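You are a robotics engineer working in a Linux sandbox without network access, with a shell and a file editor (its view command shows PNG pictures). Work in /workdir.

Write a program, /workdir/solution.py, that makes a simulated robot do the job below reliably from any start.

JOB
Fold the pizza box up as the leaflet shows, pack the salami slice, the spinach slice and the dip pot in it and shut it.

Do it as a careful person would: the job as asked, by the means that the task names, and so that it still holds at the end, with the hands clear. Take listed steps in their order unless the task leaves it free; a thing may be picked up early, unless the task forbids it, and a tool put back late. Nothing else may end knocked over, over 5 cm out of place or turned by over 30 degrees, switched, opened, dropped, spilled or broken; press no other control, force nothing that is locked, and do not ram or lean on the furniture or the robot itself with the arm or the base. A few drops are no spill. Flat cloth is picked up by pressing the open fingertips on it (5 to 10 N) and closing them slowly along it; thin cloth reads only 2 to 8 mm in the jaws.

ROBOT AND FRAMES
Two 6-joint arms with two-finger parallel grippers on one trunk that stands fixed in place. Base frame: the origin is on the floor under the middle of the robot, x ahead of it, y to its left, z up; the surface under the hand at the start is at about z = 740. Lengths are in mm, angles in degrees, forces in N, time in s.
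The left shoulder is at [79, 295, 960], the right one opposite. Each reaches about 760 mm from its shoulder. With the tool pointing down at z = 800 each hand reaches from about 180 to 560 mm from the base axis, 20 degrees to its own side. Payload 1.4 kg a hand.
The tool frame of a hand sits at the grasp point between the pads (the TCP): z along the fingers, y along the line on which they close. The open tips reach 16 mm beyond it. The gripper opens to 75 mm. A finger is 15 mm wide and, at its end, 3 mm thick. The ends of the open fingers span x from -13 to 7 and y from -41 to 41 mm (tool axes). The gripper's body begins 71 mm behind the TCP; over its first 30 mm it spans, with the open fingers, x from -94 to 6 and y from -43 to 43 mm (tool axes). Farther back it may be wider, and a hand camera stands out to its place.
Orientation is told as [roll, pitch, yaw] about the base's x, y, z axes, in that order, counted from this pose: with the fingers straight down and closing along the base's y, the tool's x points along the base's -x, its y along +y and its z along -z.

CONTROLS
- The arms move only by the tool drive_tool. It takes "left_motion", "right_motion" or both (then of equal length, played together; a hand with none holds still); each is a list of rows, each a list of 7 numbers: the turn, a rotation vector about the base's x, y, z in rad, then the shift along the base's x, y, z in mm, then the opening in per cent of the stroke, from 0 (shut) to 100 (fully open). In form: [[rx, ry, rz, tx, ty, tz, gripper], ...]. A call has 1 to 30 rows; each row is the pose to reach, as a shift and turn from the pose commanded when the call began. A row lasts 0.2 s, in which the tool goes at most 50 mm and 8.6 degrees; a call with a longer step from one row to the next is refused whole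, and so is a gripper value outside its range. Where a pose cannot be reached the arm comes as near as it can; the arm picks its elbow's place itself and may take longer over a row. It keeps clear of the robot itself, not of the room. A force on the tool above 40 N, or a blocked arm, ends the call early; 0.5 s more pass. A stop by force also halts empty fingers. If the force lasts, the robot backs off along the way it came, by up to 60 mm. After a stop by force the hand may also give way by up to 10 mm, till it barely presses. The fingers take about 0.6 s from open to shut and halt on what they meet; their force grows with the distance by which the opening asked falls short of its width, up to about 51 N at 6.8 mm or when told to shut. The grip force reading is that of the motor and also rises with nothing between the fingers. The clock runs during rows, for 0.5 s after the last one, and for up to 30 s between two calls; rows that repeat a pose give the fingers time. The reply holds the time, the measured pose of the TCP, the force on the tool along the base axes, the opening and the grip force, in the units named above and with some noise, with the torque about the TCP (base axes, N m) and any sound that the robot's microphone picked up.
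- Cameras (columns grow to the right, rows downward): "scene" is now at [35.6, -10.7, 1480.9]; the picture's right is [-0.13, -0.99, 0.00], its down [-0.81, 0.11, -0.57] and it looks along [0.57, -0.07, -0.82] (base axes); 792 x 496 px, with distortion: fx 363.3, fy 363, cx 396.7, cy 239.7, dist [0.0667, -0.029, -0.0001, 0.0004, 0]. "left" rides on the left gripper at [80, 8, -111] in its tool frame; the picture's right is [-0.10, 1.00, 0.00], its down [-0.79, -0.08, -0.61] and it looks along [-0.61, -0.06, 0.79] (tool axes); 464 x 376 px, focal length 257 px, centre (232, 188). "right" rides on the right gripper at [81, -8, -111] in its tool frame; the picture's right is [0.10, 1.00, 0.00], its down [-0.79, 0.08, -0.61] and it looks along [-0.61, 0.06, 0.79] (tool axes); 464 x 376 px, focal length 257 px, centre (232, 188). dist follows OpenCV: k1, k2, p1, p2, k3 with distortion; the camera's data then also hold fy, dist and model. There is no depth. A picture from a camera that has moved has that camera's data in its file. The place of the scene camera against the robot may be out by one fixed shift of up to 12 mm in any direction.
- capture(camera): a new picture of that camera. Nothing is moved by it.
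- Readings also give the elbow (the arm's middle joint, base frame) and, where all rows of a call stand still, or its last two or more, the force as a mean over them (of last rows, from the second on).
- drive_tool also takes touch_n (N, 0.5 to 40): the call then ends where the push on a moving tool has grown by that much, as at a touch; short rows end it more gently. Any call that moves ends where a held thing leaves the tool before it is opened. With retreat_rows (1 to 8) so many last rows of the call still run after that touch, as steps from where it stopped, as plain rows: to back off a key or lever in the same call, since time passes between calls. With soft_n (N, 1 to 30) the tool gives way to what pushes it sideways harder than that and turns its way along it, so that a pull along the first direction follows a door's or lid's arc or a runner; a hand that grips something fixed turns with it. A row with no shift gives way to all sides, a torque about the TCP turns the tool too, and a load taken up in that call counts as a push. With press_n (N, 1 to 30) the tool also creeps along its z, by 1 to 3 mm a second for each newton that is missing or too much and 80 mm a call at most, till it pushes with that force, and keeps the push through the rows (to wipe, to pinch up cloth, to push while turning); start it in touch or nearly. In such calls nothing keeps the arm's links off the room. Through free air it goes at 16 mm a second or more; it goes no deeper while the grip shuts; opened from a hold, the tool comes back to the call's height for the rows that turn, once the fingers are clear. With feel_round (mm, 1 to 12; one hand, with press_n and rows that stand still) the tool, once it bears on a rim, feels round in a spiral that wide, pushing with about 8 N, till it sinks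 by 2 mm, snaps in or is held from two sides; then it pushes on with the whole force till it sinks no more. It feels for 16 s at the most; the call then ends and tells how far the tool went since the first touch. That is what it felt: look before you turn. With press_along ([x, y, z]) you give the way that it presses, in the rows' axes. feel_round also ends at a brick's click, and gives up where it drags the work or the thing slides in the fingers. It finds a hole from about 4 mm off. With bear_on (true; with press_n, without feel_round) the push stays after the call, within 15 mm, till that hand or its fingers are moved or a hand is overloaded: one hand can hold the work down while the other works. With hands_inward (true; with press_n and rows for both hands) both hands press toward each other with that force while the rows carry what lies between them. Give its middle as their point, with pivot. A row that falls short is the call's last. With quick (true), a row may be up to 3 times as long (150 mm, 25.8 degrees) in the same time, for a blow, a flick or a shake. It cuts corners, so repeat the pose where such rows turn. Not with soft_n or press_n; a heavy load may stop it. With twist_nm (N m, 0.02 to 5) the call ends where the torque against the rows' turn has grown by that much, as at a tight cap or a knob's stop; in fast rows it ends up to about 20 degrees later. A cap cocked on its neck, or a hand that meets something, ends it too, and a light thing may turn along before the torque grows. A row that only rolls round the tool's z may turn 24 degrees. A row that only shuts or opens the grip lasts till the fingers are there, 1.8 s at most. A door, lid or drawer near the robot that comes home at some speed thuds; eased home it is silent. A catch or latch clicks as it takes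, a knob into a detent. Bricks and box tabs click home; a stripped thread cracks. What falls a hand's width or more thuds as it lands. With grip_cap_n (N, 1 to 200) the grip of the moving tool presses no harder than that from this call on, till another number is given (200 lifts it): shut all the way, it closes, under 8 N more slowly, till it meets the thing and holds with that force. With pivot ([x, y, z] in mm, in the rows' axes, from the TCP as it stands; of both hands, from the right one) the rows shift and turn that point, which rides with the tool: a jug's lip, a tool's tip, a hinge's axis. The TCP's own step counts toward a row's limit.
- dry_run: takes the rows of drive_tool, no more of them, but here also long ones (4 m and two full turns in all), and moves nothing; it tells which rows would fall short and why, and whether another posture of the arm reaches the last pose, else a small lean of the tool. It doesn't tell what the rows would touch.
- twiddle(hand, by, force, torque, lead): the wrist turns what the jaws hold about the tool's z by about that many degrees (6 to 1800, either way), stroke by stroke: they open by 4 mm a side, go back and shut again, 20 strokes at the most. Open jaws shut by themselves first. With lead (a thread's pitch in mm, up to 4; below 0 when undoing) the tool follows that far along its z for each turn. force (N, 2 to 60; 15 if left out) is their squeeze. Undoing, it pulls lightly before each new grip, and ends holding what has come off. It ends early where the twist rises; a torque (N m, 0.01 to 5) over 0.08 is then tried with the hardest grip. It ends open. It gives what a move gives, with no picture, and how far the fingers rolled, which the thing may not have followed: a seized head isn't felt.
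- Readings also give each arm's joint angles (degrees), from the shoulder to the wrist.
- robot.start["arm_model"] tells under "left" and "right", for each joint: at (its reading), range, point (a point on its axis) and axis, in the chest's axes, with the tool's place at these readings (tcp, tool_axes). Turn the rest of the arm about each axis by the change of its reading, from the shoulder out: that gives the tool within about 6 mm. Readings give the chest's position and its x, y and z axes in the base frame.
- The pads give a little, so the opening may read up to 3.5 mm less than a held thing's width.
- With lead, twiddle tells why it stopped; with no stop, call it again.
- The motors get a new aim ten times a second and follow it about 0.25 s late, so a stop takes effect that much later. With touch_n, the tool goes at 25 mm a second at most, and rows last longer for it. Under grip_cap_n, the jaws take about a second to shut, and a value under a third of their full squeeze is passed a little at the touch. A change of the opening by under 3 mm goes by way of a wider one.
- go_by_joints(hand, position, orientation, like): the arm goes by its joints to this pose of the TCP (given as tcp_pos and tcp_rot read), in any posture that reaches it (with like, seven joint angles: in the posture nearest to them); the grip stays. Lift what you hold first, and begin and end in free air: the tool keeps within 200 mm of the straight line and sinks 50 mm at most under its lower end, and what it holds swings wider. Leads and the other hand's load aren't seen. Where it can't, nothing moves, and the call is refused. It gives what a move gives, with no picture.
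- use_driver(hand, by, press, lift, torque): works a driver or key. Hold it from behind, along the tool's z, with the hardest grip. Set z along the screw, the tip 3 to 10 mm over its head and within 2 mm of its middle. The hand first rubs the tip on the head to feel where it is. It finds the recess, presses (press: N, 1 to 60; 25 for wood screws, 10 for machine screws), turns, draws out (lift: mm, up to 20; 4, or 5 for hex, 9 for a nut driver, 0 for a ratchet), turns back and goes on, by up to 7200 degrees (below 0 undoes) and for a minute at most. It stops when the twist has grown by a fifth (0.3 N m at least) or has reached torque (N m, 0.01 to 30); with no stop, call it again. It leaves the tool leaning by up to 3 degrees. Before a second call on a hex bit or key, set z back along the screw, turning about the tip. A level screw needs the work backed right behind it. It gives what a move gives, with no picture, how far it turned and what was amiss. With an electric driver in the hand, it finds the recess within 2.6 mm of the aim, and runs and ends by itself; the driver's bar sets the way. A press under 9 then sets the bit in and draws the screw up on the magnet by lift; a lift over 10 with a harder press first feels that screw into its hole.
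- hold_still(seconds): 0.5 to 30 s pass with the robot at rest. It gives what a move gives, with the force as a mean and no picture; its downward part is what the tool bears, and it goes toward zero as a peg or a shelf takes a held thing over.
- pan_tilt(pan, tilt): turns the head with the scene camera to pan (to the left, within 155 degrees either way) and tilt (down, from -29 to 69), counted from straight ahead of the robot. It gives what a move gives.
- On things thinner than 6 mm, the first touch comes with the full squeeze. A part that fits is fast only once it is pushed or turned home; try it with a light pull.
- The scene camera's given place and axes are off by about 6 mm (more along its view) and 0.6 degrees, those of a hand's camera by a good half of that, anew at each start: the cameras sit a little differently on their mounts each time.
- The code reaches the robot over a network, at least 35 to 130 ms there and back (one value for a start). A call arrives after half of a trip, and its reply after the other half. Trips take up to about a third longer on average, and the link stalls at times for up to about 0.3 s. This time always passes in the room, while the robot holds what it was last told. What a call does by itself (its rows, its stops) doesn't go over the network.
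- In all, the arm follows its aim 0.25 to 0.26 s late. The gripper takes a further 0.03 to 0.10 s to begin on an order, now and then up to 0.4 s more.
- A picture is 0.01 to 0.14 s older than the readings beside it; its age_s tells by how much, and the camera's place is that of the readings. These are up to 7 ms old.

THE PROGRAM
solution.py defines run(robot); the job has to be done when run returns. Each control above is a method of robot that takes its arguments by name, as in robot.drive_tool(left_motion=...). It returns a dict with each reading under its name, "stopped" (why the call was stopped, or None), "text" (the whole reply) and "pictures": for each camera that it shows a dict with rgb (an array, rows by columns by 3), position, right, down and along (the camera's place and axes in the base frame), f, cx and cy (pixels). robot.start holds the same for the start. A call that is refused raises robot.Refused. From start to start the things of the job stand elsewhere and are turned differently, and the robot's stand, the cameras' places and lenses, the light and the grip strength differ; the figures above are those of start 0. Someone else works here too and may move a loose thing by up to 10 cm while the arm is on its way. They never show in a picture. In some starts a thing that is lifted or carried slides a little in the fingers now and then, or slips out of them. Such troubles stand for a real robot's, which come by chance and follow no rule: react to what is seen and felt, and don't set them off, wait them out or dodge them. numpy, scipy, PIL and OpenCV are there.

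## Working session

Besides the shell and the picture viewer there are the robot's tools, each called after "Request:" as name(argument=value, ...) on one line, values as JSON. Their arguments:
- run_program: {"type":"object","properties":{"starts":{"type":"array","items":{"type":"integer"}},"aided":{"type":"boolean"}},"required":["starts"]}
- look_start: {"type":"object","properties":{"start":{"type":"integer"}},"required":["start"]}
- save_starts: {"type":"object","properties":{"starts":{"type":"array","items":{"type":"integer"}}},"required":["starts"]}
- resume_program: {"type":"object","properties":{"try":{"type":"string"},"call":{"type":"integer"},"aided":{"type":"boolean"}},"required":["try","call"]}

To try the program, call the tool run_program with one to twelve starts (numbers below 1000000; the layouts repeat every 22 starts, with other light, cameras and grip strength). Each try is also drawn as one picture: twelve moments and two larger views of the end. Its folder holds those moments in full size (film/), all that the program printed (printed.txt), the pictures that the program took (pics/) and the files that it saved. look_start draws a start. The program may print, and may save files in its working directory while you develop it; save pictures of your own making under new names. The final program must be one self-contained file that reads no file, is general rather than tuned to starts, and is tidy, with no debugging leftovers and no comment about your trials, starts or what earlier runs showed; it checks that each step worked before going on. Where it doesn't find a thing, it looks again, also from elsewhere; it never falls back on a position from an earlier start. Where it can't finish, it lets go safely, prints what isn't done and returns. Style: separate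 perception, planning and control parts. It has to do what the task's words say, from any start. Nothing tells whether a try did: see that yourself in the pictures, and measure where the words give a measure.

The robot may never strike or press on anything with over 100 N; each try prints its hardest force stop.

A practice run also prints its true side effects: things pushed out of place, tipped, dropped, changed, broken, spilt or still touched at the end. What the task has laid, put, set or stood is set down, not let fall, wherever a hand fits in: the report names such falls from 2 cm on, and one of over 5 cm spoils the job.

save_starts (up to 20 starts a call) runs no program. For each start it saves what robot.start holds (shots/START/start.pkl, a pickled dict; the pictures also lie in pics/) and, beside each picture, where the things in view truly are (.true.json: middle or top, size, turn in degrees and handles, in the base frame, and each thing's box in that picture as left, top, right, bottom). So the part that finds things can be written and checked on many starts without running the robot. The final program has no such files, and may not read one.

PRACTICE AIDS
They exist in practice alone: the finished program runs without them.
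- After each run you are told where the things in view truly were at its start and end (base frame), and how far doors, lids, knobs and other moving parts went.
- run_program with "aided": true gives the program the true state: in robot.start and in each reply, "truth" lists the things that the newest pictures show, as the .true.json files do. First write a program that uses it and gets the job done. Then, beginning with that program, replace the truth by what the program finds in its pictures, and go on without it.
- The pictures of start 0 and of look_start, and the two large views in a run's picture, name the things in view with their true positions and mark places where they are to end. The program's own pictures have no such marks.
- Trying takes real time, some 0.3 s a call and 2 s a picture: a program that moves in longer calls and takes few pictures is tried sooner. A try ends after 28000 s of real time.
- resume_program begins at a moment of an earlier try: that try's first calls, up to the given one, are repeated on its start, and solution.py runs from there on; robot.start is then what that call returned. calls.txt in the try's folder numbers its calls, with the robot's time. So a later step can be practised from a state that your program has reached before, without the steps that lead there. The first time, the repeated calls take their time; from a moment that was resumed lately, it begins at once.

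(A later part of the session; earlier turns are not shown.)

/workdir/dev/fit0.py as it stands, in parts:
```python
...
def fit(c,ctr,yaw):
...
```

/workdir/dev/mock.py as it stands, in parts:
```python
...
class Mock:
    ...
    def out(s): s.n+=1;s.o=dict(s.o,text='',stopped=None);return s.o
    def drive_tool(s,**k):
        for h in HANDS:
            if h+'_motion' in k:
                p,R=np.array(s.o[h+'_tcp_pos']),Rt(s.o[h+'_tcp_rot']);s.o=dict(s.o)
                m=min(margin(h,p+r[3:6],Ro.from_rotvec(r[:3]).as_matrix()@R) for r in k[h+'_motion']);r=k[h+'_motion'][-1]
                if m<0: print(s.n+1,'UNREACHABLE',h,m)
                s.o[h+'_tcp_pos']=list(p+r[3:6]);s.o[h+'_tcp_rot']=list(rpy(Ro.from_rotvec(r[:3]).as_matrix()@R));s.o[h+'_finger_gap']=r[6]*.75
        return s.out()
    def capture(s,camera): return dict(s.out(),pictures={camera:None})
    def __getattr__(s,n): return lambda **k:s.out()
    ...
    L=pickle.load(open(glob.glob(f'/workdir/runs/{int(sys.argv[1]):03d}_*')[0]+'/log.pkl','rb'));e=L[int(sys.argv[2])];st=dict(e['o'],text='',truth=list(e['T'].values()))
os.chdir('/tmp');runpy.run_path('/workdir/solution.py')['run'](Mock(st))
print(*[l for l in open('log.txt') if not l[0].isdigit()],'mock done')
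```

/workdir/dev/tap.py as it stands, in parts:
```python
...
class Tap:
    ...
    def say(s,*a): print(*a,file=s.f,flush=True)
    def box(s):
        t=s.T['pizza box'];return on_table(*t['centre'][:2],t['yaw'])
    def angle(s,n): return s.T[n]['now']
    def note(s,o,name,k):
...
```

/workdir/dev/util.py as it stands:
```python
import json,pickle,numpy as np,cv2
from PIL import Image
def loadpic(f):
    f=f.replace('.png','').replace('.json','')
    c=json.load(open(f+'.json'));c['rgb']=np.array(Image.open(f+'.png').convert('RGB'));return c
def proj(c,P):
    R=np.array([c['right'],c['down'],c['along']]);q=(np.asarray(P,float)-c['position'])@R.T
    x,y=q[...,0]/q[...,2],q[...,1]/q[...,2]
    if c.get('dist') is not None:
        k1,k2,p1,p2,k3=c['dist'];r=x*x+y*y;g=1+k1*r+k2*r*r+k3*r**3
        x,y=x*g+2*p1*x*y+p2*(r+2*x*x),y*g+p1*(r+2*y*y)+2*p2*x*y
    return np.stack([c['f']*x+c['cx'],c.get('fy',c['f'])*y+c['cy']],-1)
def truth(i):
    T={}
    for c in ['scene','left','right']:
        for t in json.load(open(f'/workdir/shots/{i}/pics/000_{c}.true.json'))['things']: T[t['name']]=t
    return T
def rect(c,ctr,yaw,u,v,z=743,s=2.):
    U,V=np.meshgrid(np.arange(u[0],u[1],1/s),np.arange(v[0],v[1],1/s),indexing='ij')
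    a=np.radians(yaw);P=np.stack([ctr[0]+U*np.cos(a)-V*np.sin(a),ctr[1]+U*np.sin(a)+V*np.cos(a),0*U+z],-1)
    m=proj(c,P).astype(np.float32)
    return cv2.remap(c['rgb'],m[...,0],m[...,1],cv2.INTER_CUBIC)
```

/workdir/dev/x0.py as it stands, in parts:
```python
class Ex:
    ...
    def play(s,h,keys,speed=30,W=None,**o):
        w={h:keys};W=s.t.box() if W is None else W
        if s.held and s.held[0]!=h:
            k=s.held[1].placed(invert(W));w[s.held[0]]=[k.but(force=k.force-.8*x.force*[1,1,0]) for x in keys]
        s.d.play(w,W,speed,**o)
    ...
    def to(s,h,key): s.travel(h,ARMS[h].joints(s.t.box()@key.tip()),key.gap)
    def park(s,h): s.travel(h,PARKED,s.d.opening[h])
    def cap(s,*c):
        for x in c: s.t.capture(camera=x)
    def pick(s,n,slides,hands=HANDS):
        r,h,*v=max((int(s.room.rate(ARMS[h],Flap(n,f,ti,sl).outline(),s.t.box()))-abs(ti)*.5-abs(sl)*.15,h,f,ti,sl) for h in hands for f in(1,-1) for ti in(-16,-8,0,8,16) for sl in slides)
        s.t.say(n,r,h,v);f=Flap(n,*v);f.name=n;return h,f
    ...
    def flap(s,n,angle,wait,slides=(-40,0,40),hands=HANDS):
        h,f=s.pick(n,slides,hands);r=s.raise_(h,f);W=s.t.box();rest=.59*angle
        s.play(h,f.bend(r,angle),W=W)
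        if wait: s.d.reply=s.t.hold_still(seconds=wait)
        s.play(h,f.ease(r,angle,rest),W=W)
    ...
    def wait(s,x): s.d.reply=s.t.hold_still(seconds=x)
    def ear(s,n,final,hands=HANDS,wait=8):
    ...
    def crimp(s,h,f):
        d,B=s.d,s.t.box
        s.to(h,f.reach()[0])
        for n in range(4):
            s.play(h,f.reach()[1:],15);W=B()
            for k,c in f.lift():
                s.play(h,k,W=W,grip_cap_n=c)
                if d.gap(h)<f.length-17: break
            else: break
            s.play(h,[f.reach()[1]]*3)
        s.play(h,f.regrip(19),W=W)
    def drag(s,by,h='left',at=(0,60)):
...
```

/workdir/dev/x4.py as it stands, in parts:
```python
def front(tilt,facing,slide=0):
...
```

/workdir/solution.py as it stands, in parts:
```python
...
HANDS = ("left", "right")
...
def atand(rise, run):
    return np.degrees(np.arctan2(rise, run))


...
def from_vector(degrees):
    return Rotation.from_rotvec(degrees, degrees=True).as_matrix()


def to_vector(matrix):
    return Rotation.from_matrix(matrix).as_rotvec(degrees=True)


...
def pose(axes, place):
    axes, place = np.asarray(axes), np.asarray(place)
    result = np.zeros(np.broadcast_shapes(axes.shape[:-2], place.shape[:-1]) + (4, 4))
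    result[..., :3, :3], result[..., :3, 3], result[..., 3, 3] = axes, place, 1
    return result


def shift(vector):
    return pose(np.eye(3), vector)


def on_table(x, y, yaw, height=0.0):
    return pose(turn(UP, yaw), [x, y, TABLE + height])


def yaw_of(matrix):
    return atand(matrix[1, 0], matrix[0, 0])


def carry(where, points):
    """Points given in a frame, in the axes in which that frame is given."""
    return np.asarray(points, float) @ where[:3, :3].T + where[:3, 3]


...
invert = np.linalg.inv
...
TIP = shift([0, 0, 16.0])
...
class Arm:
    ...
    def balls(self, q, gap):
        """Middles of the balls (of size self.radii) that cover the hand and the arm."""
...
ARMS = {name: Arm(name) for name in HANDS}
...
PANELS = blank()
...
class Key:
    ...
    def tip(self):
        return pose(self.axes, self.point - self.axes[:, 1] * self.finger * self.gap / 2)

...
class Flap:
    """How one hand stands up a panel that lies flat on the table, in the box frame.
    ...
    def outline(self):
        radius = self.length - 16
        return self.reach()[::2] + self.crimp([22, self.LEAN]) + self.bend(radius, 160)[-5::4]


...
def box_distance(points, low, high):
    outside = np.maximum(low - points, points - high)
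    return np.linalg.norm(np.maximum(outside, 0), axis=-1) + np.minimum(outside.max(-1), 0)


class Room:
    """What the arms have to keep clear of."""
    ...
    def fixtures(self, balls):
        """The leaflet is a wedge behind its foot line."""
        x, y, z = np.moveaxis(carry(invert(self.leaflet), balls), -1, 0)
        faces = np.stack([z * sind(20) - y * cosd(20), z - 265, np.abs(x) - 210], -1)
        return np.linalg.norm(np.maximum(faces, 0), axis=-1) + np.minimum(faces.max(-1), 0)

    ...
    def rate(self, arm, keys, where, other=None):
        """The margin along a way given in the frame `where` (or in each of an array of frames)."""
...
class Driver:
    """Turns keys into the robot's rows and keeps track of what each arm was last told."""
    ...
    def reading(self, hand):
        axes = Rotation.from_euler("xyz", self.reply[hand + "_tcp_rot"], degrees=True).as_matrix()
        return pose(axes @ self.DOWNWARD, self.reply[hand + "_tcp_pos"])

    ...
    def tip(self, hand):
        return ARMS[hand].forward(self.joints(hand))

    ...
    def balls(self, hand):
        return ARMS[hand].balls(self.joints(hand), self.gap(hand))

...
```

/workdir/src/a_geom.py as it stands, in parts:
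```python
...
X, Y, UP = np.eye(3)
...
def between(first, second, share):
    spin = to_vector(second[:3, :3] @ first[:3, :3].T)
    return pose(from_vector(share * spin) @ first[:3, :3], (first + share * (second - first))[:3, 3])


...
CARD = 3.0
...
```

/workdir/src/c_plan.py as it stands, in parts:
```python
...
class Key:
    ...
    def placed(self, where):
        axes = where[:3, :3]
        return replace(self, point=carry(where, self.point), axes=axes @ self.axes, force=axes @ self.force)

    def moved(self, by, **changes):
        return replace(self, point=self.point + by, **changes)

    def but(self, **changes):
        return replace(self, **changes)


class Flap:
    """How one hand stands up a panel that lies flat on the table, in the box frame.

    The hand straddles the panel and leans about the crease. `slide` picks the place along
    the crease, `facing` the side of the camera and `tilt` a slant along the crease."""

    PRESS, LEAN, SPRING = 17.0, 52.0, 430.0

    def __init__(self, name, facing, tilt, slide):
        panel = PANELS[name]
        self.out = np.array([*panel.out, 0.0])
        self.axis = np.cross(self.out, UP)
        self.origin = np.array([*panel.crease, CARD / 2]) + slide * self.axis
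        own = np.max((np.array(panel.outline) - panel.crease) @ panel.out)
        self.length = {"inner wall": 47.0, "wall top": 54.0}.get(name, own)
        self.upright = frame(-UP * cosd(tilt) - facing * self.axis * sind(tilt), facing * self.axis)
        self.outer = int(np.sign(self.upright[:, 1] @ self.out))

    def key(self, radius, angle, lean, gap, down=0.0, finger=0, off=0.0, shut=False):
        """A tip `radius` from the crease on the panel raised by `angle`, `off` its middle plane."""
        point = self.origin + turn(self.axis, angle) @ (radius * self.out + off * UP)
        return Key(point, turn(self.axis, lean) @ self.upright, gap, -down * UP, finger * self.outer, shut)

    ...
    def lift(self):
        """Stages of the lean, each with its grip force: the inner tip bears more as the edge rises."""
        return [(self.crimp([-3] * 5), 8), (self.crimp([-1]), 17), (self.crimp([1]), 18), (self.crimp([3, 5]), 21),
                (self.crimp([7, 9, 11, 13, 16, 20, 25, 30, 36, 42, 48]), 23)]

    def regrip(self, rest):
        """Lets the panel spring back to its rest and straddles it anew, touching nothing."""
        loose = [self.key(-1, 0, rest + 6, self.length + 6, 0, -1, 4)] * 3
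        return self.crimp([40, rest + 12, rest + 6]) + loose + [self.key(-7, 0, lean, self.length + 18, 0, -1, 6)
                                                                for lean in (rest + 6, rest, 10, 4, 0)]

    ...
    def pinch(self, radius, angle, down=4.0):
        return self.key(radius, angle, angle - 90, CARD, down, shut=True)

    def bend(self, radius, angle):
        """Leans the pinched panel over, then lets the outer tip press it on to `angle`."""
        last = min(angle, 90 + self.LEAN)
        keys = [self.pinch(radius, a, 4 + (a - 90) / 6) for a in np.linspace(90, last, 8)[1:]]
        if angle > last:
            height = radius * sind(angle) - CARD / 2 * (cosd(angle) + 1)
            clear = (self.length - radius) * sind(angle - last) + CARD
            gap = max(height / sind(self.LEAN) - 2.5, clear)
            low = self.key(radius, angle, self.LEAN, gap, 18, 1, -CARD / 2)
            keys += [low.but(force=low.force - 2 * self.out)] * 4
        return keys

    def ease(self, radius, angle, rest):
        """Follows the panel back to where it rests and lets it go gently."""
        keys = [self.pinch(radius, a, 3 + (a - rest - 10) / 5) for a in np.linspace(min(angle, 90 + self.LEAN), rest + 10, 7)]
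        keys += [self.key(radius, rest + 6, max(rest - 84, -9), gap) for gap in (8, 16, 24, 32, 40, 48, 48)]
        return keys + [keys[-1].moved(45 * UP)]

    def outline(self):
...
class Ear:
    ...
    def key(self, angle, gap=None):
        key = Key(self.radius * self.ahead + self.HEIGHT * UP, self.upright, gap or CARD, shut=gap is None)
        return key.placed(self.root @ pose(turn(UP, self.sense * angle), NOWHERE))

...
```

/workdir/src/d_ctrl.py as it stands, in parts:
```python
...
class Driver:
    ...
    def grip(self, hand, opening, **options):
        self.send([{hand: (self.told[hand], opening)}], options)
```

View /tmp/a.png

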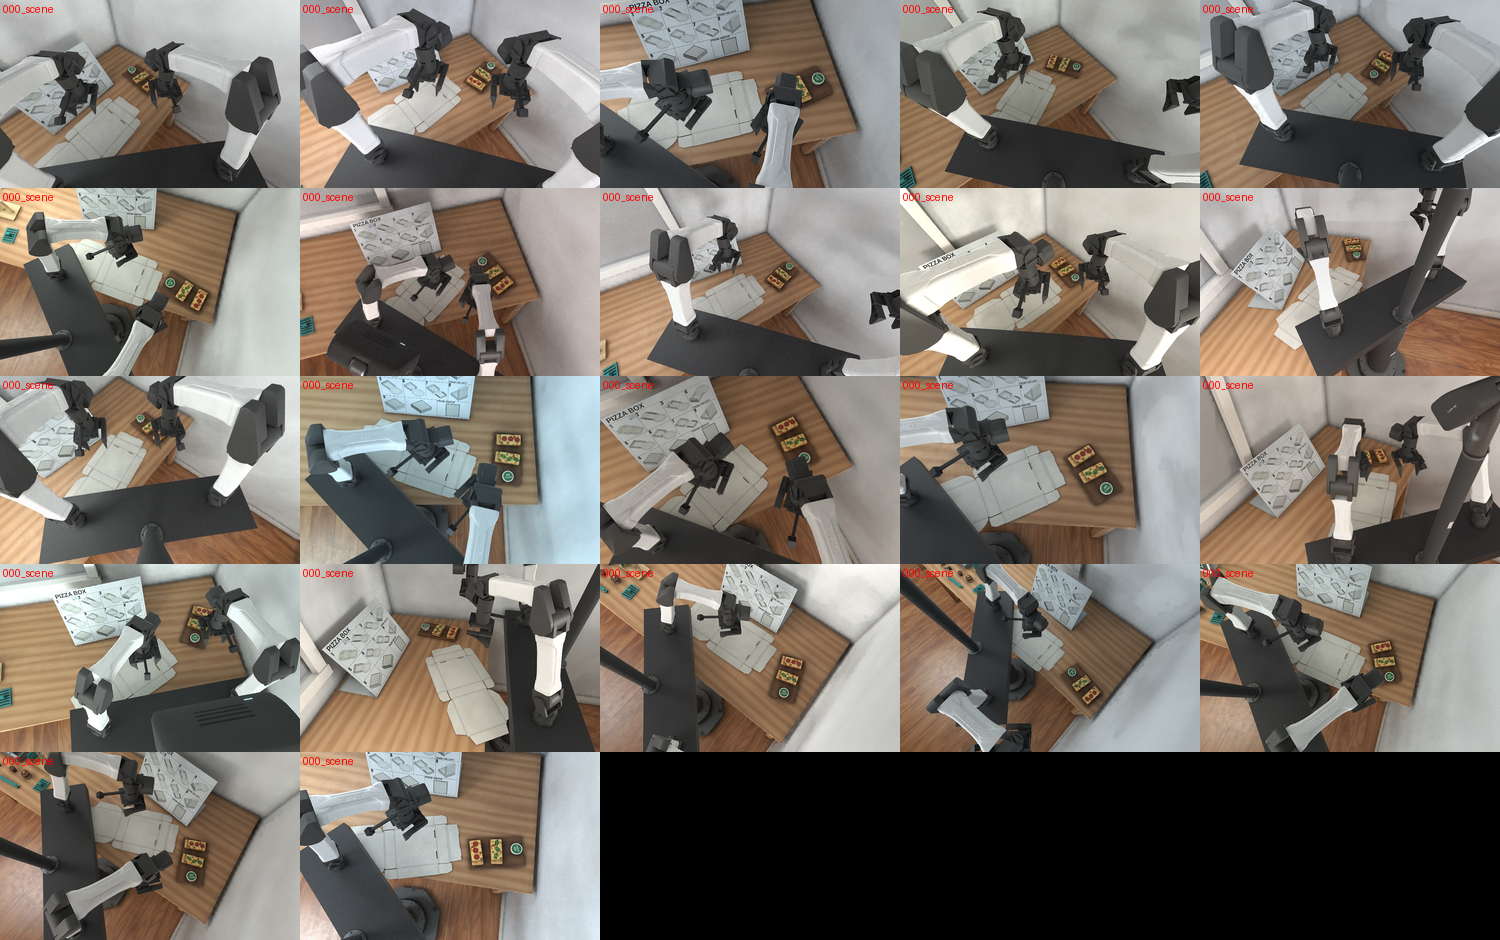

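```bash
cd /workdir; cat > /tmp/s.py <<'E'
import runpy,numpy as np,sys,time
sys.path.insert(0,'/workdir/dev');from util import truth
g=runpy.run_path('/workdir/solution.py');globals().update(g)
for i in(2,4,7):
    T=truth(i);r=Room();l=T.get('pizza box leaflet',dict(centre=(605,340),yaw=-40));r.leaflet=on_table(*l['centre'][:2],l['yaw'])@shift([0,-96,0])
    a,b,c=[np.array(T[n]['centre'][:2]) for n in('salami slice','spinach slice','dip pot')];board=on_table(*b,atand(*(c-a)[::-1]))
    G=np.array([on_table(x,y,w) for x in range(260,540,20) for y in range(-80,240,20) for w in range(-10,71,10)])
    P=np.array([(u,v,0) for u in np.linspace(-93,93,7) for v in(-98,0)]+[(128,196,0),(128,308,0),(71,369,0)])
    ok=[box_distance(carry(invert(board)@B,P),np.array([-125,-70,-9]),np.array([125,70,10])).min()>12 and r.fixtures(carry(B,P)).min()>15 and carry(invert(r.leaflet)@B,[0,50,0])[1]>-330 for B in G];G=G[ok]
    M={}
    for n,sl in(('left lid wing',(-40,0,40)),('right lid wing',(-40,0,40)),('lid flap',(-50,0,50))):
        M[n]=np.array([np.max([r.rate(ARMS[h],Flap(n,f,t,s).outline(),G) for f in(1,-1) for t in(-16,0,16) for s in sl],0) for h in HANDS])
    m=np.min([x.max(0) for x in M.values()],0);print(i,len(G),(m>3).sum(),[(x.max(0)>3).sum() for x in M.values()])
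    for k in np.argsort(-m)[:5]: print('  ',G[k][:2,3],round(yaw_of(G[k])),[x[:,k].round().tolist() for x in M.values()],carry(G[k],[-87,329,0])[0].round())
E
time python3 /tmp/s.py
```

```text
2 698 29 [np.int64(73), np.int64(162), np.int64(51)]
   [420.   0.] 20 [[13.0, -57.0], [16.0, -39.0], [11.0, -30.0]] 226.0
   [380. -40.] 10 [[10.0, -34.0], [10.0, -21.0], [14.0, -32.0]] 237.0
   [380. -60.] 10 [[10.0, -30.0], [12.0, -17.0], [15.0, -25.0]] 237.0
   [340. -20.] 0 [[9.0, -40.0], [10.0, -18.0], [11.0, -53.0]] 253.0
   [340. -40.] 0 [[9.0, -37.0], [10.0, -17.0], [11.0, -45.0]] 253.0
4 346 0 [np.int64(1), np.int64(7), np.int64(9)]
   [320. -80.] 0 [[-1.0, -23.0], [10.0, -16.0], [10.0, -30.0]] 233.0
   [320. -60.] 0 [[-1.0, -26.0], [10.0, -17.0], [3.0, -37.0]] 233.0
   [280. -60.] -10 [[4.0, -15.0], [-2.0, -15.0], [6.0, -47.0]] 251.0
   [340. -60.] 10 [[-6.0, -29.0], [10.0, -9.0], [8.0, -29.0]] 197.0
   [340. -80.] 10 [[-6.0, -28.0], [10.0, -7.0], [12.0, -22.0]] 197.0
7 443 7 [np.int64(38), np.int64(62), np.int64(43)]
   [340.  40.] 0 [[9.0, -42.0], [10.0, -30.0], [9.0, -76.0]] 253.0
   [340.  60.] 0 [[9.0, -43.0], [8.0, -35.0], [8.0, -85.0]] 253.0
   [440. 120.] 30 [[8.0, -114.0], [8.0, -77.0], [8.0, -53.0]] 200.0
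   [360. -20.] 0 [[8.0, -38.0], [10.0, -21.0], [17.0, -54.0]] 273.0
   [320.  20.] -10 [[5.0, -45.0], [9.0, -30.0], [16.0, -81.0]] 291.0
real	0m36.460s
user	0m33.957s
sys	0m2.590s
```

```bash
cd /workdir; python3 - <<'E'
p='src/c_plan.py';s=open(p).read()
s=s.replace("    PRESS, LEAN, SPRING = 17.0, 52.0, 430.0\n","    PRESS = 17.0\n")
s=s.replace("        self.outer = int(","        self.stiff = name.endswith(\"side\")\n        self.LEAN = 52.0 if self.stiff else 38.0\n        self.outer = int(")
s=s.replace("""                (self.crimp([7, 9, 11, 13, 16, 20, 25, 30, 36, 42, 48]), 23)]""","""                (self.crimp([7, 9, 11, 13, 16, 20, *np.linspace(25, self.LEAN - 4, 5)]), 23)]""")
s=s.replace("""        return [(self.crimp([-3] * 5), 8), (self.crimp([-1]), 17)""","""        if not self.stiff:
            return [(self.crimp([-3] * 5), 8), (self.crimp([-1]), 17), (self.crimp([1]), 17),
                    (self.crimp([3, 6, 10, 15, 20, 26, 32] + [self.LEAN] * 12), 13)]
        return [(self.crimp([-3] * 5), 8), (self.crimp([-1]), 17)""")
s=s.replace("self.crimp([40, rest + 12, rest + 6])","self.crimp([self.LEAN - 10, rest + 12, rest + 6])")
s=s.replace("low = self.key(radius, angle, self.LEAN, gap, 18, 1, -CARD / 2)\n            keys += [low.but(force=low.force - 2 * self.out)] * 4",
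"low = self.key(radius, angle, self.LEAN, gap, 18 if self.stiff else 7, 1, -CARD / 2)\n            keys += [low.but(force=low.force - 2 * self.out)] * 4")
open(p,'w').write(s)
E
cat >> dev/x0.py <<'E'
    def shove(s,goal):
        B=s.t.box();path=np.array([between(B,goal,t) for t in np.linspace(0,1,9)]);C=[]
        for h in HANDS:
            for n,g in(('left side',3),('right side',3)):
                for fa,ti,sl in itertools.product((1,-1),(-24,-12,0,12,24),(-50,0,50)):
                    f=Flap(n,fa,ti,sl);k=f.pinch(30,89,0);C.append((min(12,s.room.rate(ARMS[h],[k,k.moved(60*UP)],path).min())-abs(ti)*.2,h,k))
        r,h,k=max(C,key=lambda c:c[0]);s.t.say('shove',r,h,k.point);o=k.but(gap=36,shut=False)
        s.to(h,o.moved(60*UP));s.play(h,[o,o,o.but(gap=20),k,k],15);s.d.grip(h,0,grip_cap_n=200)
        s.play(h,[k.placed(p) for p in path]+[o.placed(goal)]*3+[o.moved(60*UP).placed(goal)],15,np.eye(4));s.cap(h)
E
cat > dev/x5.py <<'E'
def main(t):
    e=Ex(t);d=e.d;e.cap('scene','left');e.play('right',front(20,1,35)['leave'][-1:],12);e.park('right')
    goal=on_table(400,-20,15);e.shove(goal)
    if t.r.__class__.__name__=='Mock': t.box=lambda:goal
    e.park('left');e.cap('scene')
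    for n in('right lid wing','left lid wing','lid flap'):
        e.flap(n,165,8);e.cap('left')
    e.park('left');e.cap('scene')
E
sed -i 's/s.play(h,f.regrip(19),W=W)/s.play(h,f.regrip(19 if f.stiff else 16),W=W)/; s/        s.to(h,f.reach()\[0\])/        s.to(h,f.reach()[0]);s.cap(h)/' dev/x0.py; sed -i "s/def angle(s,n): return s.T\[n\]\['now'\]/def angle(s,n): return s.T.get(n,{'now':15})['now']/" dev/tap.py
dev/mk x0 x4 x5; python3 dev/mock.py 46 24
```

```text
shove 9.646108266694682 right [-92.02357219 -50.          31.49543085]
 right lid wing 14.0 left [-1, 0, 0]
 left lid wing 9.0 left [1, 0, 0]
 lid flap 11.0 left [-1, 0, 0]
 mock done
```

Request:
resume_program(try="046_start2", call=147, aided=true)

```text
start 2: the program ran to its end; ended at 483 s after 34 calls; force stops 0; side effects: none; picture: runs/047_start2/film.png
truly, at the start (base frame, mm): pizza box middle [393.0, 113.0, 741.0], turned 47.0 degrees; salami slice middle [577.0, -106.0, 760.0], turned -117.0 degrees; pizza box inside top [391.0, 114.0, 743.0], turned 47.0 degrees; spinach slice middle [655.0, -151.0, 760.0], turned -123.0 degrees; dip pot middle [734.0, -191.0, 762.0], turned -110.0 degrees; pizza box left front ear middle [402.0, -56.0, 741.0], turned to -0.0 degrees (shut 90.0, open 0.0); pizza box left back ear middle [225.0, 111.0, 741.0], turned to 0.0 degrees (shut 90.0, open 0.0); pizza box left side middle [313.0, 28.0, 741.0], turned to 0.0 degrees (shut 90.0, open 0.0); pizza box back wall middle [304.0, 196.0, 741.0], turned to -0.0 degrees (shut 90.0, open 0.0); pizza box left lid wing middle [144.0, 200.0, 741.0], turned to 0.0 degrees (shut 90.0, open 0.0); pizza box inner wall middle [521.0, -8.0, 741.0], turned to 0.0 degrees (shut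 90.0, open 0.0); pizza box wall top middle [501.0, 10.0, 741.0], turned to -0.0 degrees (shut 90.0, open 0.0); pizza box front wall middle [481.0, 30.0, 741.0], turned to -0.0 degrees (shut 90.0, open 0.0); pizza box lid middle [220.0, 275.0, 741.0], turned to 0.0 degrees (shut 90.0, open 0.0); pizza box right back ear middle [384.0, 280.0, 741.0], turned to 0.0 degrees (shut 90.0, open 0.0); pizza box right side middle [472.0, 197.0, 741.0], turned to 0.0 degrees (shut 90.0, open 0.0)
truly, at the end (base frame, mm): pizza box middle [386.0, -12.0, 742.0], turned 17.0 degrees; salami slice middle [577.0, -106.0, 760.0], turned -117.0 degrees; pizza box inside top [386.0, -11.0, 743.0], turned 17.0 degrees; spinach slice middle [655.0, -151.0, 760.0], turned -123.0 degrees; dip pot middle [734.0, -191.0, 762.0], turned -110.0 degrees; pizza box left lid wing middle [215.0, 187.0, 742.0], turned to 0.2 degrees (shut 90.0, open 0.0); pizza box left front ear middle [353.0, -120.0, 767.0], turned to 89.6 degrees (shut 90.0, open 0.0); pizza box left side middle [298.0, -39.0, 766.0], turned to 89.0 degrees (shut 90.0, open 0.0); pizza box wall top middle [413.0, -102.0, 791.0], turned to 85.1 degrees (shut 90.0, open 0.0); pizza box inner wall middle [412.0, -98.0, 767.0], turned to 94.0 degrees (shut 90.0, open 0.0); pizza box front wall middle [414.0, -105.0, 766.0], turned to 89.4 degrees (shut 90.0, open 0.0); pizza box lid middle [318.0, 215.0, 741.0], turned to 0.0 degrees (shut 90.0, open 0.0); pizza box left back ear middle [263.0, 77.0, 766.0], turned to -0.7 degrees (shut 90.0, open 0.0); pizza box lid flap middle [286.0, 322.0, 742.0], turned to 0.2 degrees (shut 90.0, open 0.0); pizza box back wall middle [351.0, 104.0, 741.0], turned to -0.0 degrees (shut 90.0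, open 0.0); pizza box right side middle [474.0, 14.0, 766.0], turned to 89.1 degrees (shut 90.0, open 0.0)
truly, parts that move: pizza box left front ear turns from 90 (shut) to 0 (open) degrees: -0 at the start, -0 to 90 on the way, 89.6 at the end; pizza box left back ear turns from 90 (shut) to 0 (open) degrees: 0 at the start, -0.8 to 0 on the way, -0.7 at the end; pizza box left side turns from 90 (shut) to 0 (open) degrees: 0 at the start, 0 to 89.1 on the way, 89 at the end; pizza box back wall turns from 90 (shut) to 0 (open) degrees: -0 at the start, -0.2 to 0.2 on the way, -0 at the end; pizza box left lid wing turns from 90 (shut) to 0 (open) degrees: 0 at the start, 0 to 0.2 on the way, 0.2 at the end; pizza box inner wall turns from 90 (shut) to 0 (open) degrees: 0 at the start, 0 to 120.3 on the way, 94 at the end; pizza box wall top turns from 90 (shut) to 0 (open) degrees: -0 at the start, -0 to 86.9 on the way, 85.1 at the end; pizza box front wall turns from 90 (shut) to 0 (open) degrees: -0 at the start, -0 to 90.5 on the way, 89.4 at the end
```

```bash
cd /workdir; dev/lg | cut -c1-170
```

```text
/workdir/runs/047_start2
0 pb=302,127,47 lfe=90 iw=94 fw=89 wt=85 rfe=90 ls=89 rs=89 rbe=-5
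3 r g40/0 F-2,0,-2 @-37,-93,76
4 r g40/0 F1,0,-1 @-306,-296,324
shove 9.646108266694682 right [-92.02357219 -50.          31.49543085]
5 r g36/0 F-3,-1,2 @-93,-50,92
6 r g2/51 F-2,0,1 @-94,-49,31 pb=303,129,47
7 r g2/51 F-2,0,2 @-94,-49,31
8 r g36/0 F0,0,-1 @-96,-60,88 pb=397,-9,16
10 l g0/38 F0,0,0 @2,321,326
right lid wing 13.0 left [-1, 0, 0]
12 l g48/0 F-6,3,0 @108,255,77
14 l g48/0 F-2,2,15 @109,250,-1
15 l g42/10 F2,0,15 @106,250,-1 pb=397,-8,16
16 l g42/14 F5,-1,15 @104,249,0 rlw=2
17 l g41/14 F4,0,16 @104,249,0 rlw=4
18 l g0/18 F1,0,11 @85,253,0 rlw=8
19 l g48/0 F-2,0,0 @109,254,9
20 l g48/0 F-2,0,16 @110,251,-2
21 l g39/6 F0,0,16 @108,251,-1
22 l g39/14 F5,0,16 @106,250,0 rlw=10
23 l g39/13 F4,-2,15 @106,250,0 rlw=11
24 l g37/14 F1,0,17 @100,253,12 rlw=48
25 l g59/0 F-5,2,1 @112,252,7 pb=396,-9,16 rlw=23
26 l g2/51 F-1,1,3 @91,251,26 pb=394,-10,16 rlw=83
27 l g2/51 F-1,1,2 @91,251,26
28 l g14/3 F3,1,8 @66,251,10 rlw=135
29 rlw=137
30 l g48/0 F-2,4,-1 @92,251,66 pb=386,-12,17 rlw=81
left lid wing -1.0 left [1, 0, 0]
32 l g48/0 F2,-2,0 @-106,250,77
34 l g48/0 F0,1,0 @-107,252,66 left hand out of reach, approached as far as the arm can: row 2 (row 2: the arm would meet the robot's body; short by 17.0 mm and 0.0 degre
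TROUBLE a move ended early: out of reach
```

```bash
cd /workdir; python3 - <<'E'
p='src/c_plan.py';s=open(p).read()
s=s.replace("""        if angle > last:
""","""        if not self.stiff:
            for a, lean, gap, down in ((last + 6, 30, 14, 7), (last + 14, 18, 26, 8), (160, 6, 34, 11), (176, 0, 34, 14)):
                keys.append(self.key(radius, a, lean, gap, down, 1, -CARD / 2))
        elif angle > last:
""")
s=s.replace("gap, 18 if self.stiff else 7, 1,","gap, 18, 1,")
s=s.replace('''lets it go gently."""
''','''lets it go gently."""
        if not self.stiff:
            keys = [self.key(radius, a, 0, 40, down, 1, -CARD) for a, down in ((165, 5), (145, 3), (125, 2), (105, 0), (80, 0), (60, 0))]
            return keys + [keys[-1].moved(45 * UP)]
''')
open(p,'w').write(s)
E
cat >> dev/x0.py <<'E'
    def rebend(s,n,wait):
        h,f=s.pick(n,(-40,0,40));a=s.t.angle(n);k=f.key(26,a,0,50);s.to(h,k.moved(60*UP));s.cap(h)
        s.play(h,[k,k,k.but(gap=35),k.but(gap=20),f.pinch(26,88,2)],15);s.d.grip(h,0,grip_cap_n=200);W=s.t.box()
        s.play(h,f.bend(26,176),W=W)
        if wait: s.wait(wait)
        s.play(h,f.ease(26,176,95),W=W)
E
cat > dev/x5.py <<'E'
def main(t):
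    e=Ex(t);d=e.d;e.cap('scene','left');e.park('left')
    goal=on_table(405,-25,12);e.shove(goal)
    if t.r.__class__.__name__=='Mock': t.box=lambda:goal
    e.park('right');e.park('left');e.cap('scene')
    e.flap('left lid wing',176,0);e.flap('lid flap',176,3);e.rebend('right lid wing',0)
    e.park('left');e.cap('scene')
    e.ear('left back ear',150);e.ear('right back ear',150);e.cap('scene')
E
dev/mk x0 x4 x5; python3 dev/mock.py 47 31
```

```text
59 UNREACHABLE left -9.312977132024244
60 UNREACHABLE left -9.837094937908802
63 UNREACHABLE left -9.837094937908802
65 UNREACHABLE left -9.837094937908773
67 UNREACHABLE left -9.837094937908773
70 UNREACHABLE left -9.623733374021128
71 UNREACHABLE left -1.802213771316616
shove 12.0 left [-92.02357219   0.          31.49543085]
 left lid wing 15.0 left [1, 0, 0]
 lid flap 6.0 left [-1, 8, 0]
 right lid wing 13.0 left [-1, -8, 0]
 left back ear right [(12.0, -1, 0, 0, 150)]
 hold -9 [50. 70.  3.] 10.0
 right back ear left [(10.0, 1, 0, 0, 150)]
 hold 13 [-50. -30.   3.] 20.0
 mock done
```

```bash
cd /workdir; sed -i "s/e.ear('left back ear',150)/e.ear('left back ear',150,['left'])/" dev/x5.py; dev/mk x0 x4 x5; python3 dev/mock.py 47 31 | tail -5
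```

```text
 left back ear left [(12.0, 1, 0, 0, 60), (12.0, -1, 0, 46.0, 150)]
 hold 8 [ 50. -30.   3.] 10.0
 right back ear left [(10.0, 1, 0, 0, 150)]
 hold 13 [-50. -30.   3.] 20.0
 mock done
```

Request:
resume_program(try="047_start2", call=178, aided=true)

```text
start 2: the program ran to its end; ended at 486 s after 4 calls; force stops 0; side effects: none; picture: runs/048_start2/film.png
truly, at the start (base frame, mm): pizza box middle [393.0, 113.0, 741.0], turned 47.0 degrees; salami slice middle [577.0, -106.0, 760.0], turned -117.0 degrees; pizza box inside top [391.0, 114.0, 743.0], turned 47.0 degrees; spinach slice middle [655.0, -151.0, 760.0], turned -123.0 degrees; dip pot middle [734.0, -191.0, 762.0], turned -110.0 degrees; pizza box left front ear middle [402.0, -56.0, 741.0], turned to -0.0 degrees (shut 90.0, open 0.0); pizza box left back ear middle [225.0, 111.0, 741.0], turned to 0.0 degrees (shut 90.0, open 0.0); pizza box left side middle [313.0, 28.0, 741.0], turned to 0.0 degrees (shut 90.0, open 0.0); pizza box back wall middle [304.0, 196.0, 741.0], turned to -0.0 degrees (shut 90.0, open 0.0); pizza box left lid wing middle [144.0, 200.0, 741.0], turned to 0.0 degrees (shut 90.0, open 0.0); pizza box inner wall middle [521.0, -8.0, 741.0], turned to 0.0 degrees (shut 90.0, open 0.0); pizza box wall top middle [501.0, 10.0, 741.0], turned to -0.0 degrees (shut 90.0, open 0.0); pizza box front wall middle [481.0, 30.0, 741.0], turned to -0.0 degrees (shut 90.0, open 0.0); pizza box lid middle [220.0, 275.0, 741.0], turned to 0.0 degrees (shut 90.0, open 0.0); pizza box right back ear middle [384.0, 280.0, 741.0], turned to 0.0 degrees (shut 90.0, open 0.0); pizza box right side middle [472.0, 197.0, 741.0], turned to 0.0 degrees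 (shut 90.0, open 0.0)
truly, at the end (base frame, mm): pizza box middle [386.0, -12.0, 742.0], turned 17.0 degrees; salami slice middle [577.0, -106.0, 760.0], turned -117.0 degrees; pizza box inside top [386.0, -11.0, 743.0], turned 17.0 degrees; spinach slice middle [655.0, -151.0, 760.0], turned -123.0 degrees; dip pot middle [734.0, -191.0, 762.0], turned -110.0 degrees; pizza box left front ear middle [353.0, -120.0, 767.0], turned to 89.6 degrees (shut 90.0, open 0.0); pizza box left side middle [298.0, -39.0, 766.0], turned to 89.0 degrees (shut 90.0, open 0.0); pizza box wall top middle [413.0, -102.0, 791.0], turned to 85.1 degrees (shut 90.0, open 0.0); pizza box inner wall middle [412.0, -98.0, 767.0], turned to 94.0 degrees (shut 90.0, open 0.0); pizza box front wall middle [414.0, -105.0, 766.0], turned to 89.4 degrees (shut 90.0, open 0.0); pizza box left back ear middle [263.0, 77.0, 766.0], turned to -0.7 degrees (shut 90.0, open 0.0); pizza box back wall middle [351.0, 104.0, 741.0], turned to -0.0 degrees (shut 90.0, open 0.0); pizza box right side middle [474.0, 14.0, 766.0], turned to 89.1 degrees (shut 90.0, open 0.0); pizza box right back ear middle [442.0, 130.0, 766.0], turned to -5.0 degrees (shut 90.0, open 0.0); pizza box lid middle [318.0, 215.0, 741.0], turned to 0.0 degrees (shut 90.0, open 0.0); pizza box left lid wing middle [215.0, 187.0, 742.0], turned to 0.2 degrees (shut 90.0, open 0.0)
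truly, parts that move: pizza box left front ear turns from 90 (shut) to 0 (open) degrees: -0 at the start, -0 to 89.6 on the way, 89.6 at the end; pizza box left back ear turns from 90 (shut) to 0 (open) degrees: 0 at the start, -0.7 to 0 on the way, -0.7 at the end; pizza box left side turns from 90 (shut) to 0 (open) degrees: 0 at the start, 0 to 89.1 on the way, 89 at the end; pizza box back wall turns from 90 (shut) to 0 (open) degrees: -0 at the start, -0.2 to -0 on the way, -0 at the end; pizza box left lid wing turns from 90 (shut) to 0 (open) degrees: 0 at the start, 0 to 0.2 on the way, 0.2 at the end; pizza box inner wall turns from 90 (shut) to 0 (open) degrees: 0 at the start, 0 to 94 on the way, 94 at the end; pizza box wall top turns from 90 (shut) to 0 (open) degrees: -0 at the start, -0 to 85.2 on the way, 85.1 at the end; pizza box front wall turns from 90 (shut) to 0 (open) degrees: -0 at the start, -0 to 89.4 on the way, 89.4 at the end
```

```bash
cd /workdir; dev/lg | sed -E 's/ r g0\/[0-9]+ F[^ ]+ @[^ ]+//' | cut -c1-170
```

```text
/workdir/runs/048_start2
0 pb=386,-12,17 rlw=81 lfe=90 ls=89 wt=85 iw=94 fw=89 rbe=-5
3 l g48/0 F1,-1,1 @23,321,329 rs=89
shove 12.0 left [-92.02357219   0.          31.49543085]
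4 l g36/0 F-1,2,1 @-30,40,159 left hand out of reach, approached as far as the arm can: row 15 (row 15: the arm would meet the other arm; short by 7.0 mm and 1.0 degrees)
TROUBLE a move ended early: out of reach
```

```bash
cd /workdir; sed -i "s/e.cap('scene','left');e.park('left')$/e.cap('scene','left');e.park('left');e.park('right')/" dev/x5.py; python3 - <<'E'
p='dev/mock.py';s=open(p).read()
s=s.replace("        return s.out()\n","""        d=G['Driver'].__new__(G['Driver']);d.reply=s.o;r=G['ARMS']['left'].radii;D=(np.linalg.norm(d.balls('left')[:,None]-d.balls('right'),axis=-1)-r-r[:,None]).min()
        if D<8: print(s.n+1,'ARMS CLOSE',int(D))
        return s.out()
""",1)
s=s.replace("runpy.run_path('/workdir/solution.py')['run'](Mock(st))","G={'__name__':'__main__'};exec(open('/workdir/solution.py').read(),G);G['run'](Mock(st))")
open(p,'w').write(s)
E
dev/mk x0 x4 x5; python3 dev/mock.py 47 31 | grep -E "UNR|ARMS|done|Err"
```

```text
 mock done
```

Request:
resume_program(try="047_start2", call=178, aided=true)

```text
start 2: the program ran to its end; ended at 664 s after 87 calls; force stops 0; side effects: pizza box is still touched; pizza box left back ear is still touched; picture: runs/049_start2/film.png
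truly, at the start (base frame, mm): pizza box middle [393.0, 113.0, 741.0], turned 47.0 degrees; salami slice middle [577.0, -106.0, 760.0], turned -117.0 degrees; pizza box inside top [391.0, 114.0, 743.0], turned 47.0 degrees; spinach slice middle [655.0, -151.0, 760.0], turned -123.0 degrees; dip pot middle [734.0, -191.0, 762.0], turned -110.0 degrees; pizza box left front ear middle [402.0, -56.0, 741.0], turned to -0.0 degrees (shut 90.0, open 0.0); pizza box left back ear middle [225.0, 111.0, 741.0], turned to 0.0 degrees (shut 90.0, open 0.0); pizza box left side middle [313.0, 28.0, 741.0], turned to 0.0 degrees (shut 90.0, open 0.0); pizza box back wall middle [304.0, 196.0, 741.0], turned to -0.0 degrees (shut 90.0, open 0.0); pizza box left lid wing middle [144.0, 200.0, 741.0], turned to 0.0 degrees (shut 90.0, open 0.0); pizza box inner wall middle [521.0, -8.0, 741.0], turned to 0.0 degrees (shut 90.0, open 0.0); pizza box wall top middle [501.0, 10.0, 741.0], turned to -0.0 degrees (shut 90.0, open 0.0); pizza box front wall middle [481.0, 30.0, 741.0], turned to -0.0 degrees (shut 90.0, open 0.0); pizza box lid middle [220.0, 275.0, 741.0], turned to 0.0 degrees (shut 90.0, open 0.0); pizza box right back ear middle [384.0, 280.0, 741.0], turned to 0.0 degrees (shut 90.0, open 0.0); pizza box right side middle [472.0, 197.0, 741.0], turned to 0.0 degrees (shut 90.0, open 0.0)
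truly, at the end (base frame, mm): pizza box middle [389.0, -41.0, 741.0], turned 18.0 degrees; salami slice middle [577.0, -106.0, 760.0], turned -117.0 degrees; pizza box inside top [388.0, -40.0, 743.0], turned 18.0 degrees; spinach slice middle [655.0, -151.0, 760.0], turned -123.0 degrees; dip pot middle [734.0, -191.0, 762.0], turned -110.0 degrees; pizza box left back ear middle [300.0, 16.0, 767.0], turned to 112.4 degrees (shut 90.0, open 0.0); pizza box right side middle [476.0, -12.0, 766.0], turned to 88.9 degrees (shut 90.0, open 0.0); pizza box inner wall middle [417.0, -127.0, 767.0], turned to 94.3 degrees (shut 90.0, open 0.0); pizza box left side middle [302.0, -70.0, 766.0], turned to 88.8 degrees (shut 90.0, open 0.0); pizza box back wall middle [351.0, 74.0, 742.0], turned to 0.0 degrees (shut 90.0, open 0.0); pizza box wall top middle [418.0, -130.0, 791.0], turned to 84.8 degrees (shut 90.0, open 0.0); pizza box right back ear middle [440.0, 103.0, 766.0], turned to -4.9 degrees (shut 90.0, open 0.0); pizza box left lid wing middle [212.0, 153.0, 742.0], turned to 0.3 degrees (shut 90.0, open 0.0); pizza box lid middle [314.0, 184.0, 742.0], turned to -0.0 degrees (shut 90.0, open 0.0); dark wooden board middle [652.0, -149.0, 745.0], turned -120.0 degrees; pizza box right lid wing middle [401.0, 216.0, 760.0], turned to 74.9 degrees (shut 90.0, open 0.0)
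truly, parts that move: pizza box left front ear turns from 90 (shut) to 0 (open) degrees: -0 at the start, -0 to 90 on the way, 89.8 at the end; pizza box left back ear turns from 90 (shut) to 0 (open) degrees: 0 at the start, -0.7 to 112.4 on the way, 112.4 at the end; pizza box left side turns from 90 (shut) to 0 (open) degrees: 0 at the start, 0 to 89 on the way, 88.8 at the end; pizza box back wall turns from 90 (shut) to 0 (open) degrees: -0 at the start, -0.1 to 0.1 on the way, 0 at the end; pizza box left lid wing turns from 90 (shut) to 0 (open) degrees: 0 at the start, 0 to 0.3 on the way, 0.3 at the end; pizza box inner wall turns from 90 (shut) to 0 (open) degrees: 0 at the start, 0 to 94.3 on the way, 94.3 at the end; pizza box wall top turns from 90 (shut) to 0 (open) degrees: -0 at the start, -0 to 85.1 on the way, 84.8 at the end; pizza box front wall turns from 90 (shut) to 0 (open) degrees: -0 at the start, -0 to 89.4 on the way, 89.4 at the end
```

```bash
cd /workdir; dev/lg | sed -E 's/ r g0\/[0-9]+ F[^ ]+ @[^ ]+//' | cut -c1-170
```

```text
/workdir/runs/049_start2
0 pb=386,-12,17 rlw=81 lfe=90 ls=89 wt=85 iw=94 fw=89 rbe=-5
3 l g48/0 F-1,-1,-2 @23,321,329 rs=89
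4 r g36/0 F1,2,1 @-154,-250,327
shove 12.0 left [-92.02357219   0.          31.49543085]
5 l g36/0 F1,-2,0 @-90,-3,94
6 l g2/51 F0,-1,0 @-89,-4,36 pb=387,-12,17
7 l g2/50 F0,-1,1 @-89,-4,36
8 l g36/0 F0,0,-1 @-88,-4,90 pb=401,-22,12
10 r g36/0 F0,0,0 @-145,-250,327
11 l g36/0 F0,0,2 @-18,334,331
left lid wing 15.0 left [1, 0, 0]
13 l g48/0 F0,1,2 @-102,250,82
15 l g48/0 F0,1,10 @-119,251,0
16 l g36/5 F1,0,8 @-109,253,1 pb=400,-23,13
17 l g0/3 F-1,-2,8 @-108,249,1 pb=401,-23,12
18 l g48/0 F0,1,-1 @-100,253,12 pb=400,-23,13
19 l g48/0 F1,-1,12 @-115,250,0
20 l g36/8 F1,1,10 @-110,250,1 pb=399,-24,13
21 l g35/14 F-5,0,13 @-109,251,1
22 l g20/0 F-2,1,8 @-104,250,1
23 l g48/0 F1,3,0 @-116,250,13 pb=401,-24,12
24 l g48/0 F1,0,10 @-119,249,0
25 l g34/6 F0,-1,8 @-109,251,1 pb=400,-24,13
26 l g20/3 F1,-2,6 @-106,251,1
27 l g48/0 F1,0,-1 @-109,250,10 pb=399,-24,13
28 l g48/1 F0,-1,10 @-115,250,0
29 l g36/7 F0,0,10 @-111,249,1
30 l g19/1 F-3,2,10 @-109,248,1
31 l g48/0 F1,-1,-1 @-105,250,12 pb=398,-24,13
32 l g59/0 F1,-1,0 @-106,248,10 pb=398,-23,13
33 l g0/39 F0,0,-1 @-91,249,35
34 l g0/40 F0,-1,0 @-91,249,35
35 l g34/0 F2,-1,6 @-34,243,1
36 l g40/0 F1,1,-2 @-85,249,79
lid flap 10.0 left [-1, 8, 0]
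37 l g47/0 F3,0,1 @2,350,80
39 l g47/0 F1,0,10 @-6,357,0
40 l g35/9 F1,1,10 @-6,353,0 pb=398,-22,13
41 l g23/1 F-2,4,11 @-4,352,1 pb=397,-25,13
42 l g12/0 F-3,3,10 @-4,349,1
43 l g47/0 F0,0,0 @0,353,11 pb=397,-28,13
44 l g47/1 F0,-1,11 @-4,355,0
45 l g39/6 F1,0,10 @-5,352,0 pb=397,-27,13
46 l g34/13 F-1,3,12 @-3,353,1 pb=396,-33,13 lf=2
47 l g33/14 F3,3,9 @-3,353,2 lf=4
48 l g0/0 F0,1,8 @-1,336,2 pb=396,-32,13 lf=0
49 l g46/0 F1,-1,0 @5,353,13 pb=397,-35,13
50 l g47/0 F2,0,10 @-3,356,0
51 l g37/7 F2,1,9 @-3,353,0
52 l g32/3 F-3,0,10 @-3,353,1 pb=397,-39,13
53 l g19/0 F0,0,7 @-3,351,1
54 l g47/0 F1,-1,0 @0,353,11 pb=397,-40,13
55 l g47/1 F1,-1,12 @-3,357,-1
56 l g37/10 F1,0,13 @-4,353,0 pb=397,-39,13
57 l g26/3 F1,2,11 @-4,350,1
58 l g11/5 F2,1,7 @-3,345,1
59 l g47/0 F1,-1,-1 @1,348,11 pb=397,-37,13
60 l g58/0 F-2,0,0 @3,346,10 pb=396,-36,13
61 l g0/39 F4,-1,-2 @-2,335,34
62 l g0/39 F1,-1,0 @-2,335,34
63 l g34/0 F3,0,6 @-7,282,1 pb=396,-37,13
65 l g40/0 F0,0,0 @2,332,73 pb=397,-38,13
right lid wing 17.0 left [-1, 0, 0]
66 l g50/0 F-5,3,0 @94,252,93
68 l g2/51 F-3,2,2 @90,249,32 pb=399,-37,13 rlw=89
69 l g2/51 F-1,0,3 @90,249,33
70 l g34/0 F-2,2,10 @86,245,0 pb=387,-44,21 rlw=81
71 l g40/0 F4,-3,-2 @114,242,69 pb=390,-41,18 rlw=75
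72 l g40/0 F3,0,3 @33,346,329
left back ear left [(12.0, 1, 0, 0, 60), (10.0, -1, -10, 46.0, 150)]
hold 0 [ 50. -30.   3.] 10.0
74
75
76 l g36/0 F-1,2,1 @-90,127,88
78 l g12/0 F0,-1,0 @-91,128,34
79 l g3/52 F1,-2,3 @-91,127,34
80 l g2/51 F2,1,0 @-63,112,35 pb=389,-42,18 lbe=59
82 l g32/0 F2,-2,-1 @-70,124,84 pb=389,-41,18 lbe=33
83 l g36/0 F0,-1,1 @-70,115,84
85 l g12/0 F0,0,1 @-71,114,37 lbe=40
86 l g2/50 F1,0,1 @-72,114,37 lbe=46
87 l g2/51 F-1,2,0 @-66,83,38 lbe=112 left hand out of reach, approached as far as the arm can: row 11 (row 11: the arm would meet the other arm; short by 2.0 mm and 3.0 
TROUBLE a move ended early: out of reach
```

```bash
cd /workdir/dev; cat > /tmp/s.py <<'E'
import sys;sys.path.insert(0,'/workdir/dev')
import fit0,runpy,pickle,numpy as np,glob
from util import *
g=runpy.run_path('/workdir/solution.py');globals().update({k:v for k,v in g.items() if k[0]!='_'})
ARMS['left'].offsets=np.array([0.54,-0.7,1.5,-2.16,1.68,0.37])
for run,off,n,name,calls in((49,178,14,'left lid wing',(13,15,16,20,21,22)),(47,147,13,'right lid wing',(12,14,15,16,17,21,22))):
    R=glob.glob(f'/workdir/runs/{run:03d}*')[0];L=pickle.load(open(R+'/log.pkl','rb'))
    fs=sorted(glob.glob(R+'/pics/*_left.png'));d=Driver.__new__(Driver);d.reply=L[n]['o']
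    f=min(fs,key=lambda f:np.linalg.norm(loadpic(f)['position']-carry(d.reading('left'),[80,8,-111])));c=loadpic(f)
    b=L[n]['T']['pizza box'];B=on_table(*b['centre'][:2],b['yaw']);x,ok,res,mm,near=fit0.fit(c,b['centre'],b['yaw'])
    D=pose(from_vector(x[:3]),np.array(c['position'])+x[3:])@shift(-np.array(c['position']));true=D@d.reading('left')@TIP;E=true@invert(d.tip('left'))
    print(f,ok.sum(),np.median(abs(res)).round(2),'err rot',(B[:3,:3].T@to_vector(E[:3,:3])).round(1),'pos',(B[:3,:3].T@(true-d.tip('left'))[:3,3]).round(1))
    out=np.array([*PANELS[name].out,0])
    for k in calls:
        d.reply=L[k]['o'];T=invert(B)@E@d.tip('left');y=T[:3,1]*np.sign(T[:3,1]@out);gp=d.gap('left')
        print(k,'lean %.1f'%np.degrees(np.arcsin(y[2])),'inner',(T[:3,3]-y*gp/2).round(1),'outer',(T[:3,3]+y*gp/2).round(1),d.reply['left_wrist_force'])
E
python3 /tmp/s.py
```

```text
/workdir/runs/049_start2/pics/242_left.png 114 0.15 err rot [ 0.4  2.7 -0.6] pos [ 3.3 -4.8  4. ]
13 lean -1.4 inner [-74.9 244.6  86.4] outer [-123.   244.9   85.3] [0.1, 0.6, 1.7]
15 lean 1.5 inner [-95.1 246.5   4.4] outer [-143.4  247.     5.7] [-0.4, 0.9, 10.1]
16 lean 2.0 inner [-97.2 246.4   4.7] outer [-133.3  246.8    6. ] [0.6, 0.5, 8.5]
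20 lean 1.4 inner [-99.1 242.9   4.8] outer [-135.3  242.7    5.7] [0.5, 0.8, 10.2]
21 lean 2.5 inner [-98.9 243.3   4.8] outer [-133.7  243.1    6.4] [-4.8, -0.6, 13.2]
22 lean 3.5 inner [-101.2  242.6    5.1] outer [-121.1  242.5    6.3] [-1.9, 0.7, 8.1]
/workdir/runs/047_start2/pics/205_left.png 107 0.39 err rot [ 3.  -1.9  0.2] pos [-6.7 -8.9  6.9]
12 lean -2.0 inner [ 77.6 246.2  84.9] outer [126.  246.9  83.2] [-6.9, 0.7, -0.1]
14 lean -1.5 inner [ 80.8 245.    6. ] outer [129.2 245.2   4.7] [-2.5, 1.1, 15.3]
15 lean -0.8 inner [ 81.4 245.8   6.1] outer [122.9 246.    5.5] [1.6, 0.0, 14.7]
16 lean 0.2 inner [ 79.8 245.4   6.2] outer [121.3 245.6   6.3] [4.7, 0.6, 14.7]
17 lean 2.1 inner [ 80.  245.6   5.9] outer [121.1 245.7   7.4] [4.2, 0.9, 15.5]
21 lean -0.5 inner [ 84.6 246.7   6.2] outer [123.5 246.9   5.8] [0.1, 0.0, 15.7]
22 lean 0.7 inner [ 83.  246.4   6.1] outer [121.6 246.5   6.5] [4.5, 1.4, 16.1]
```

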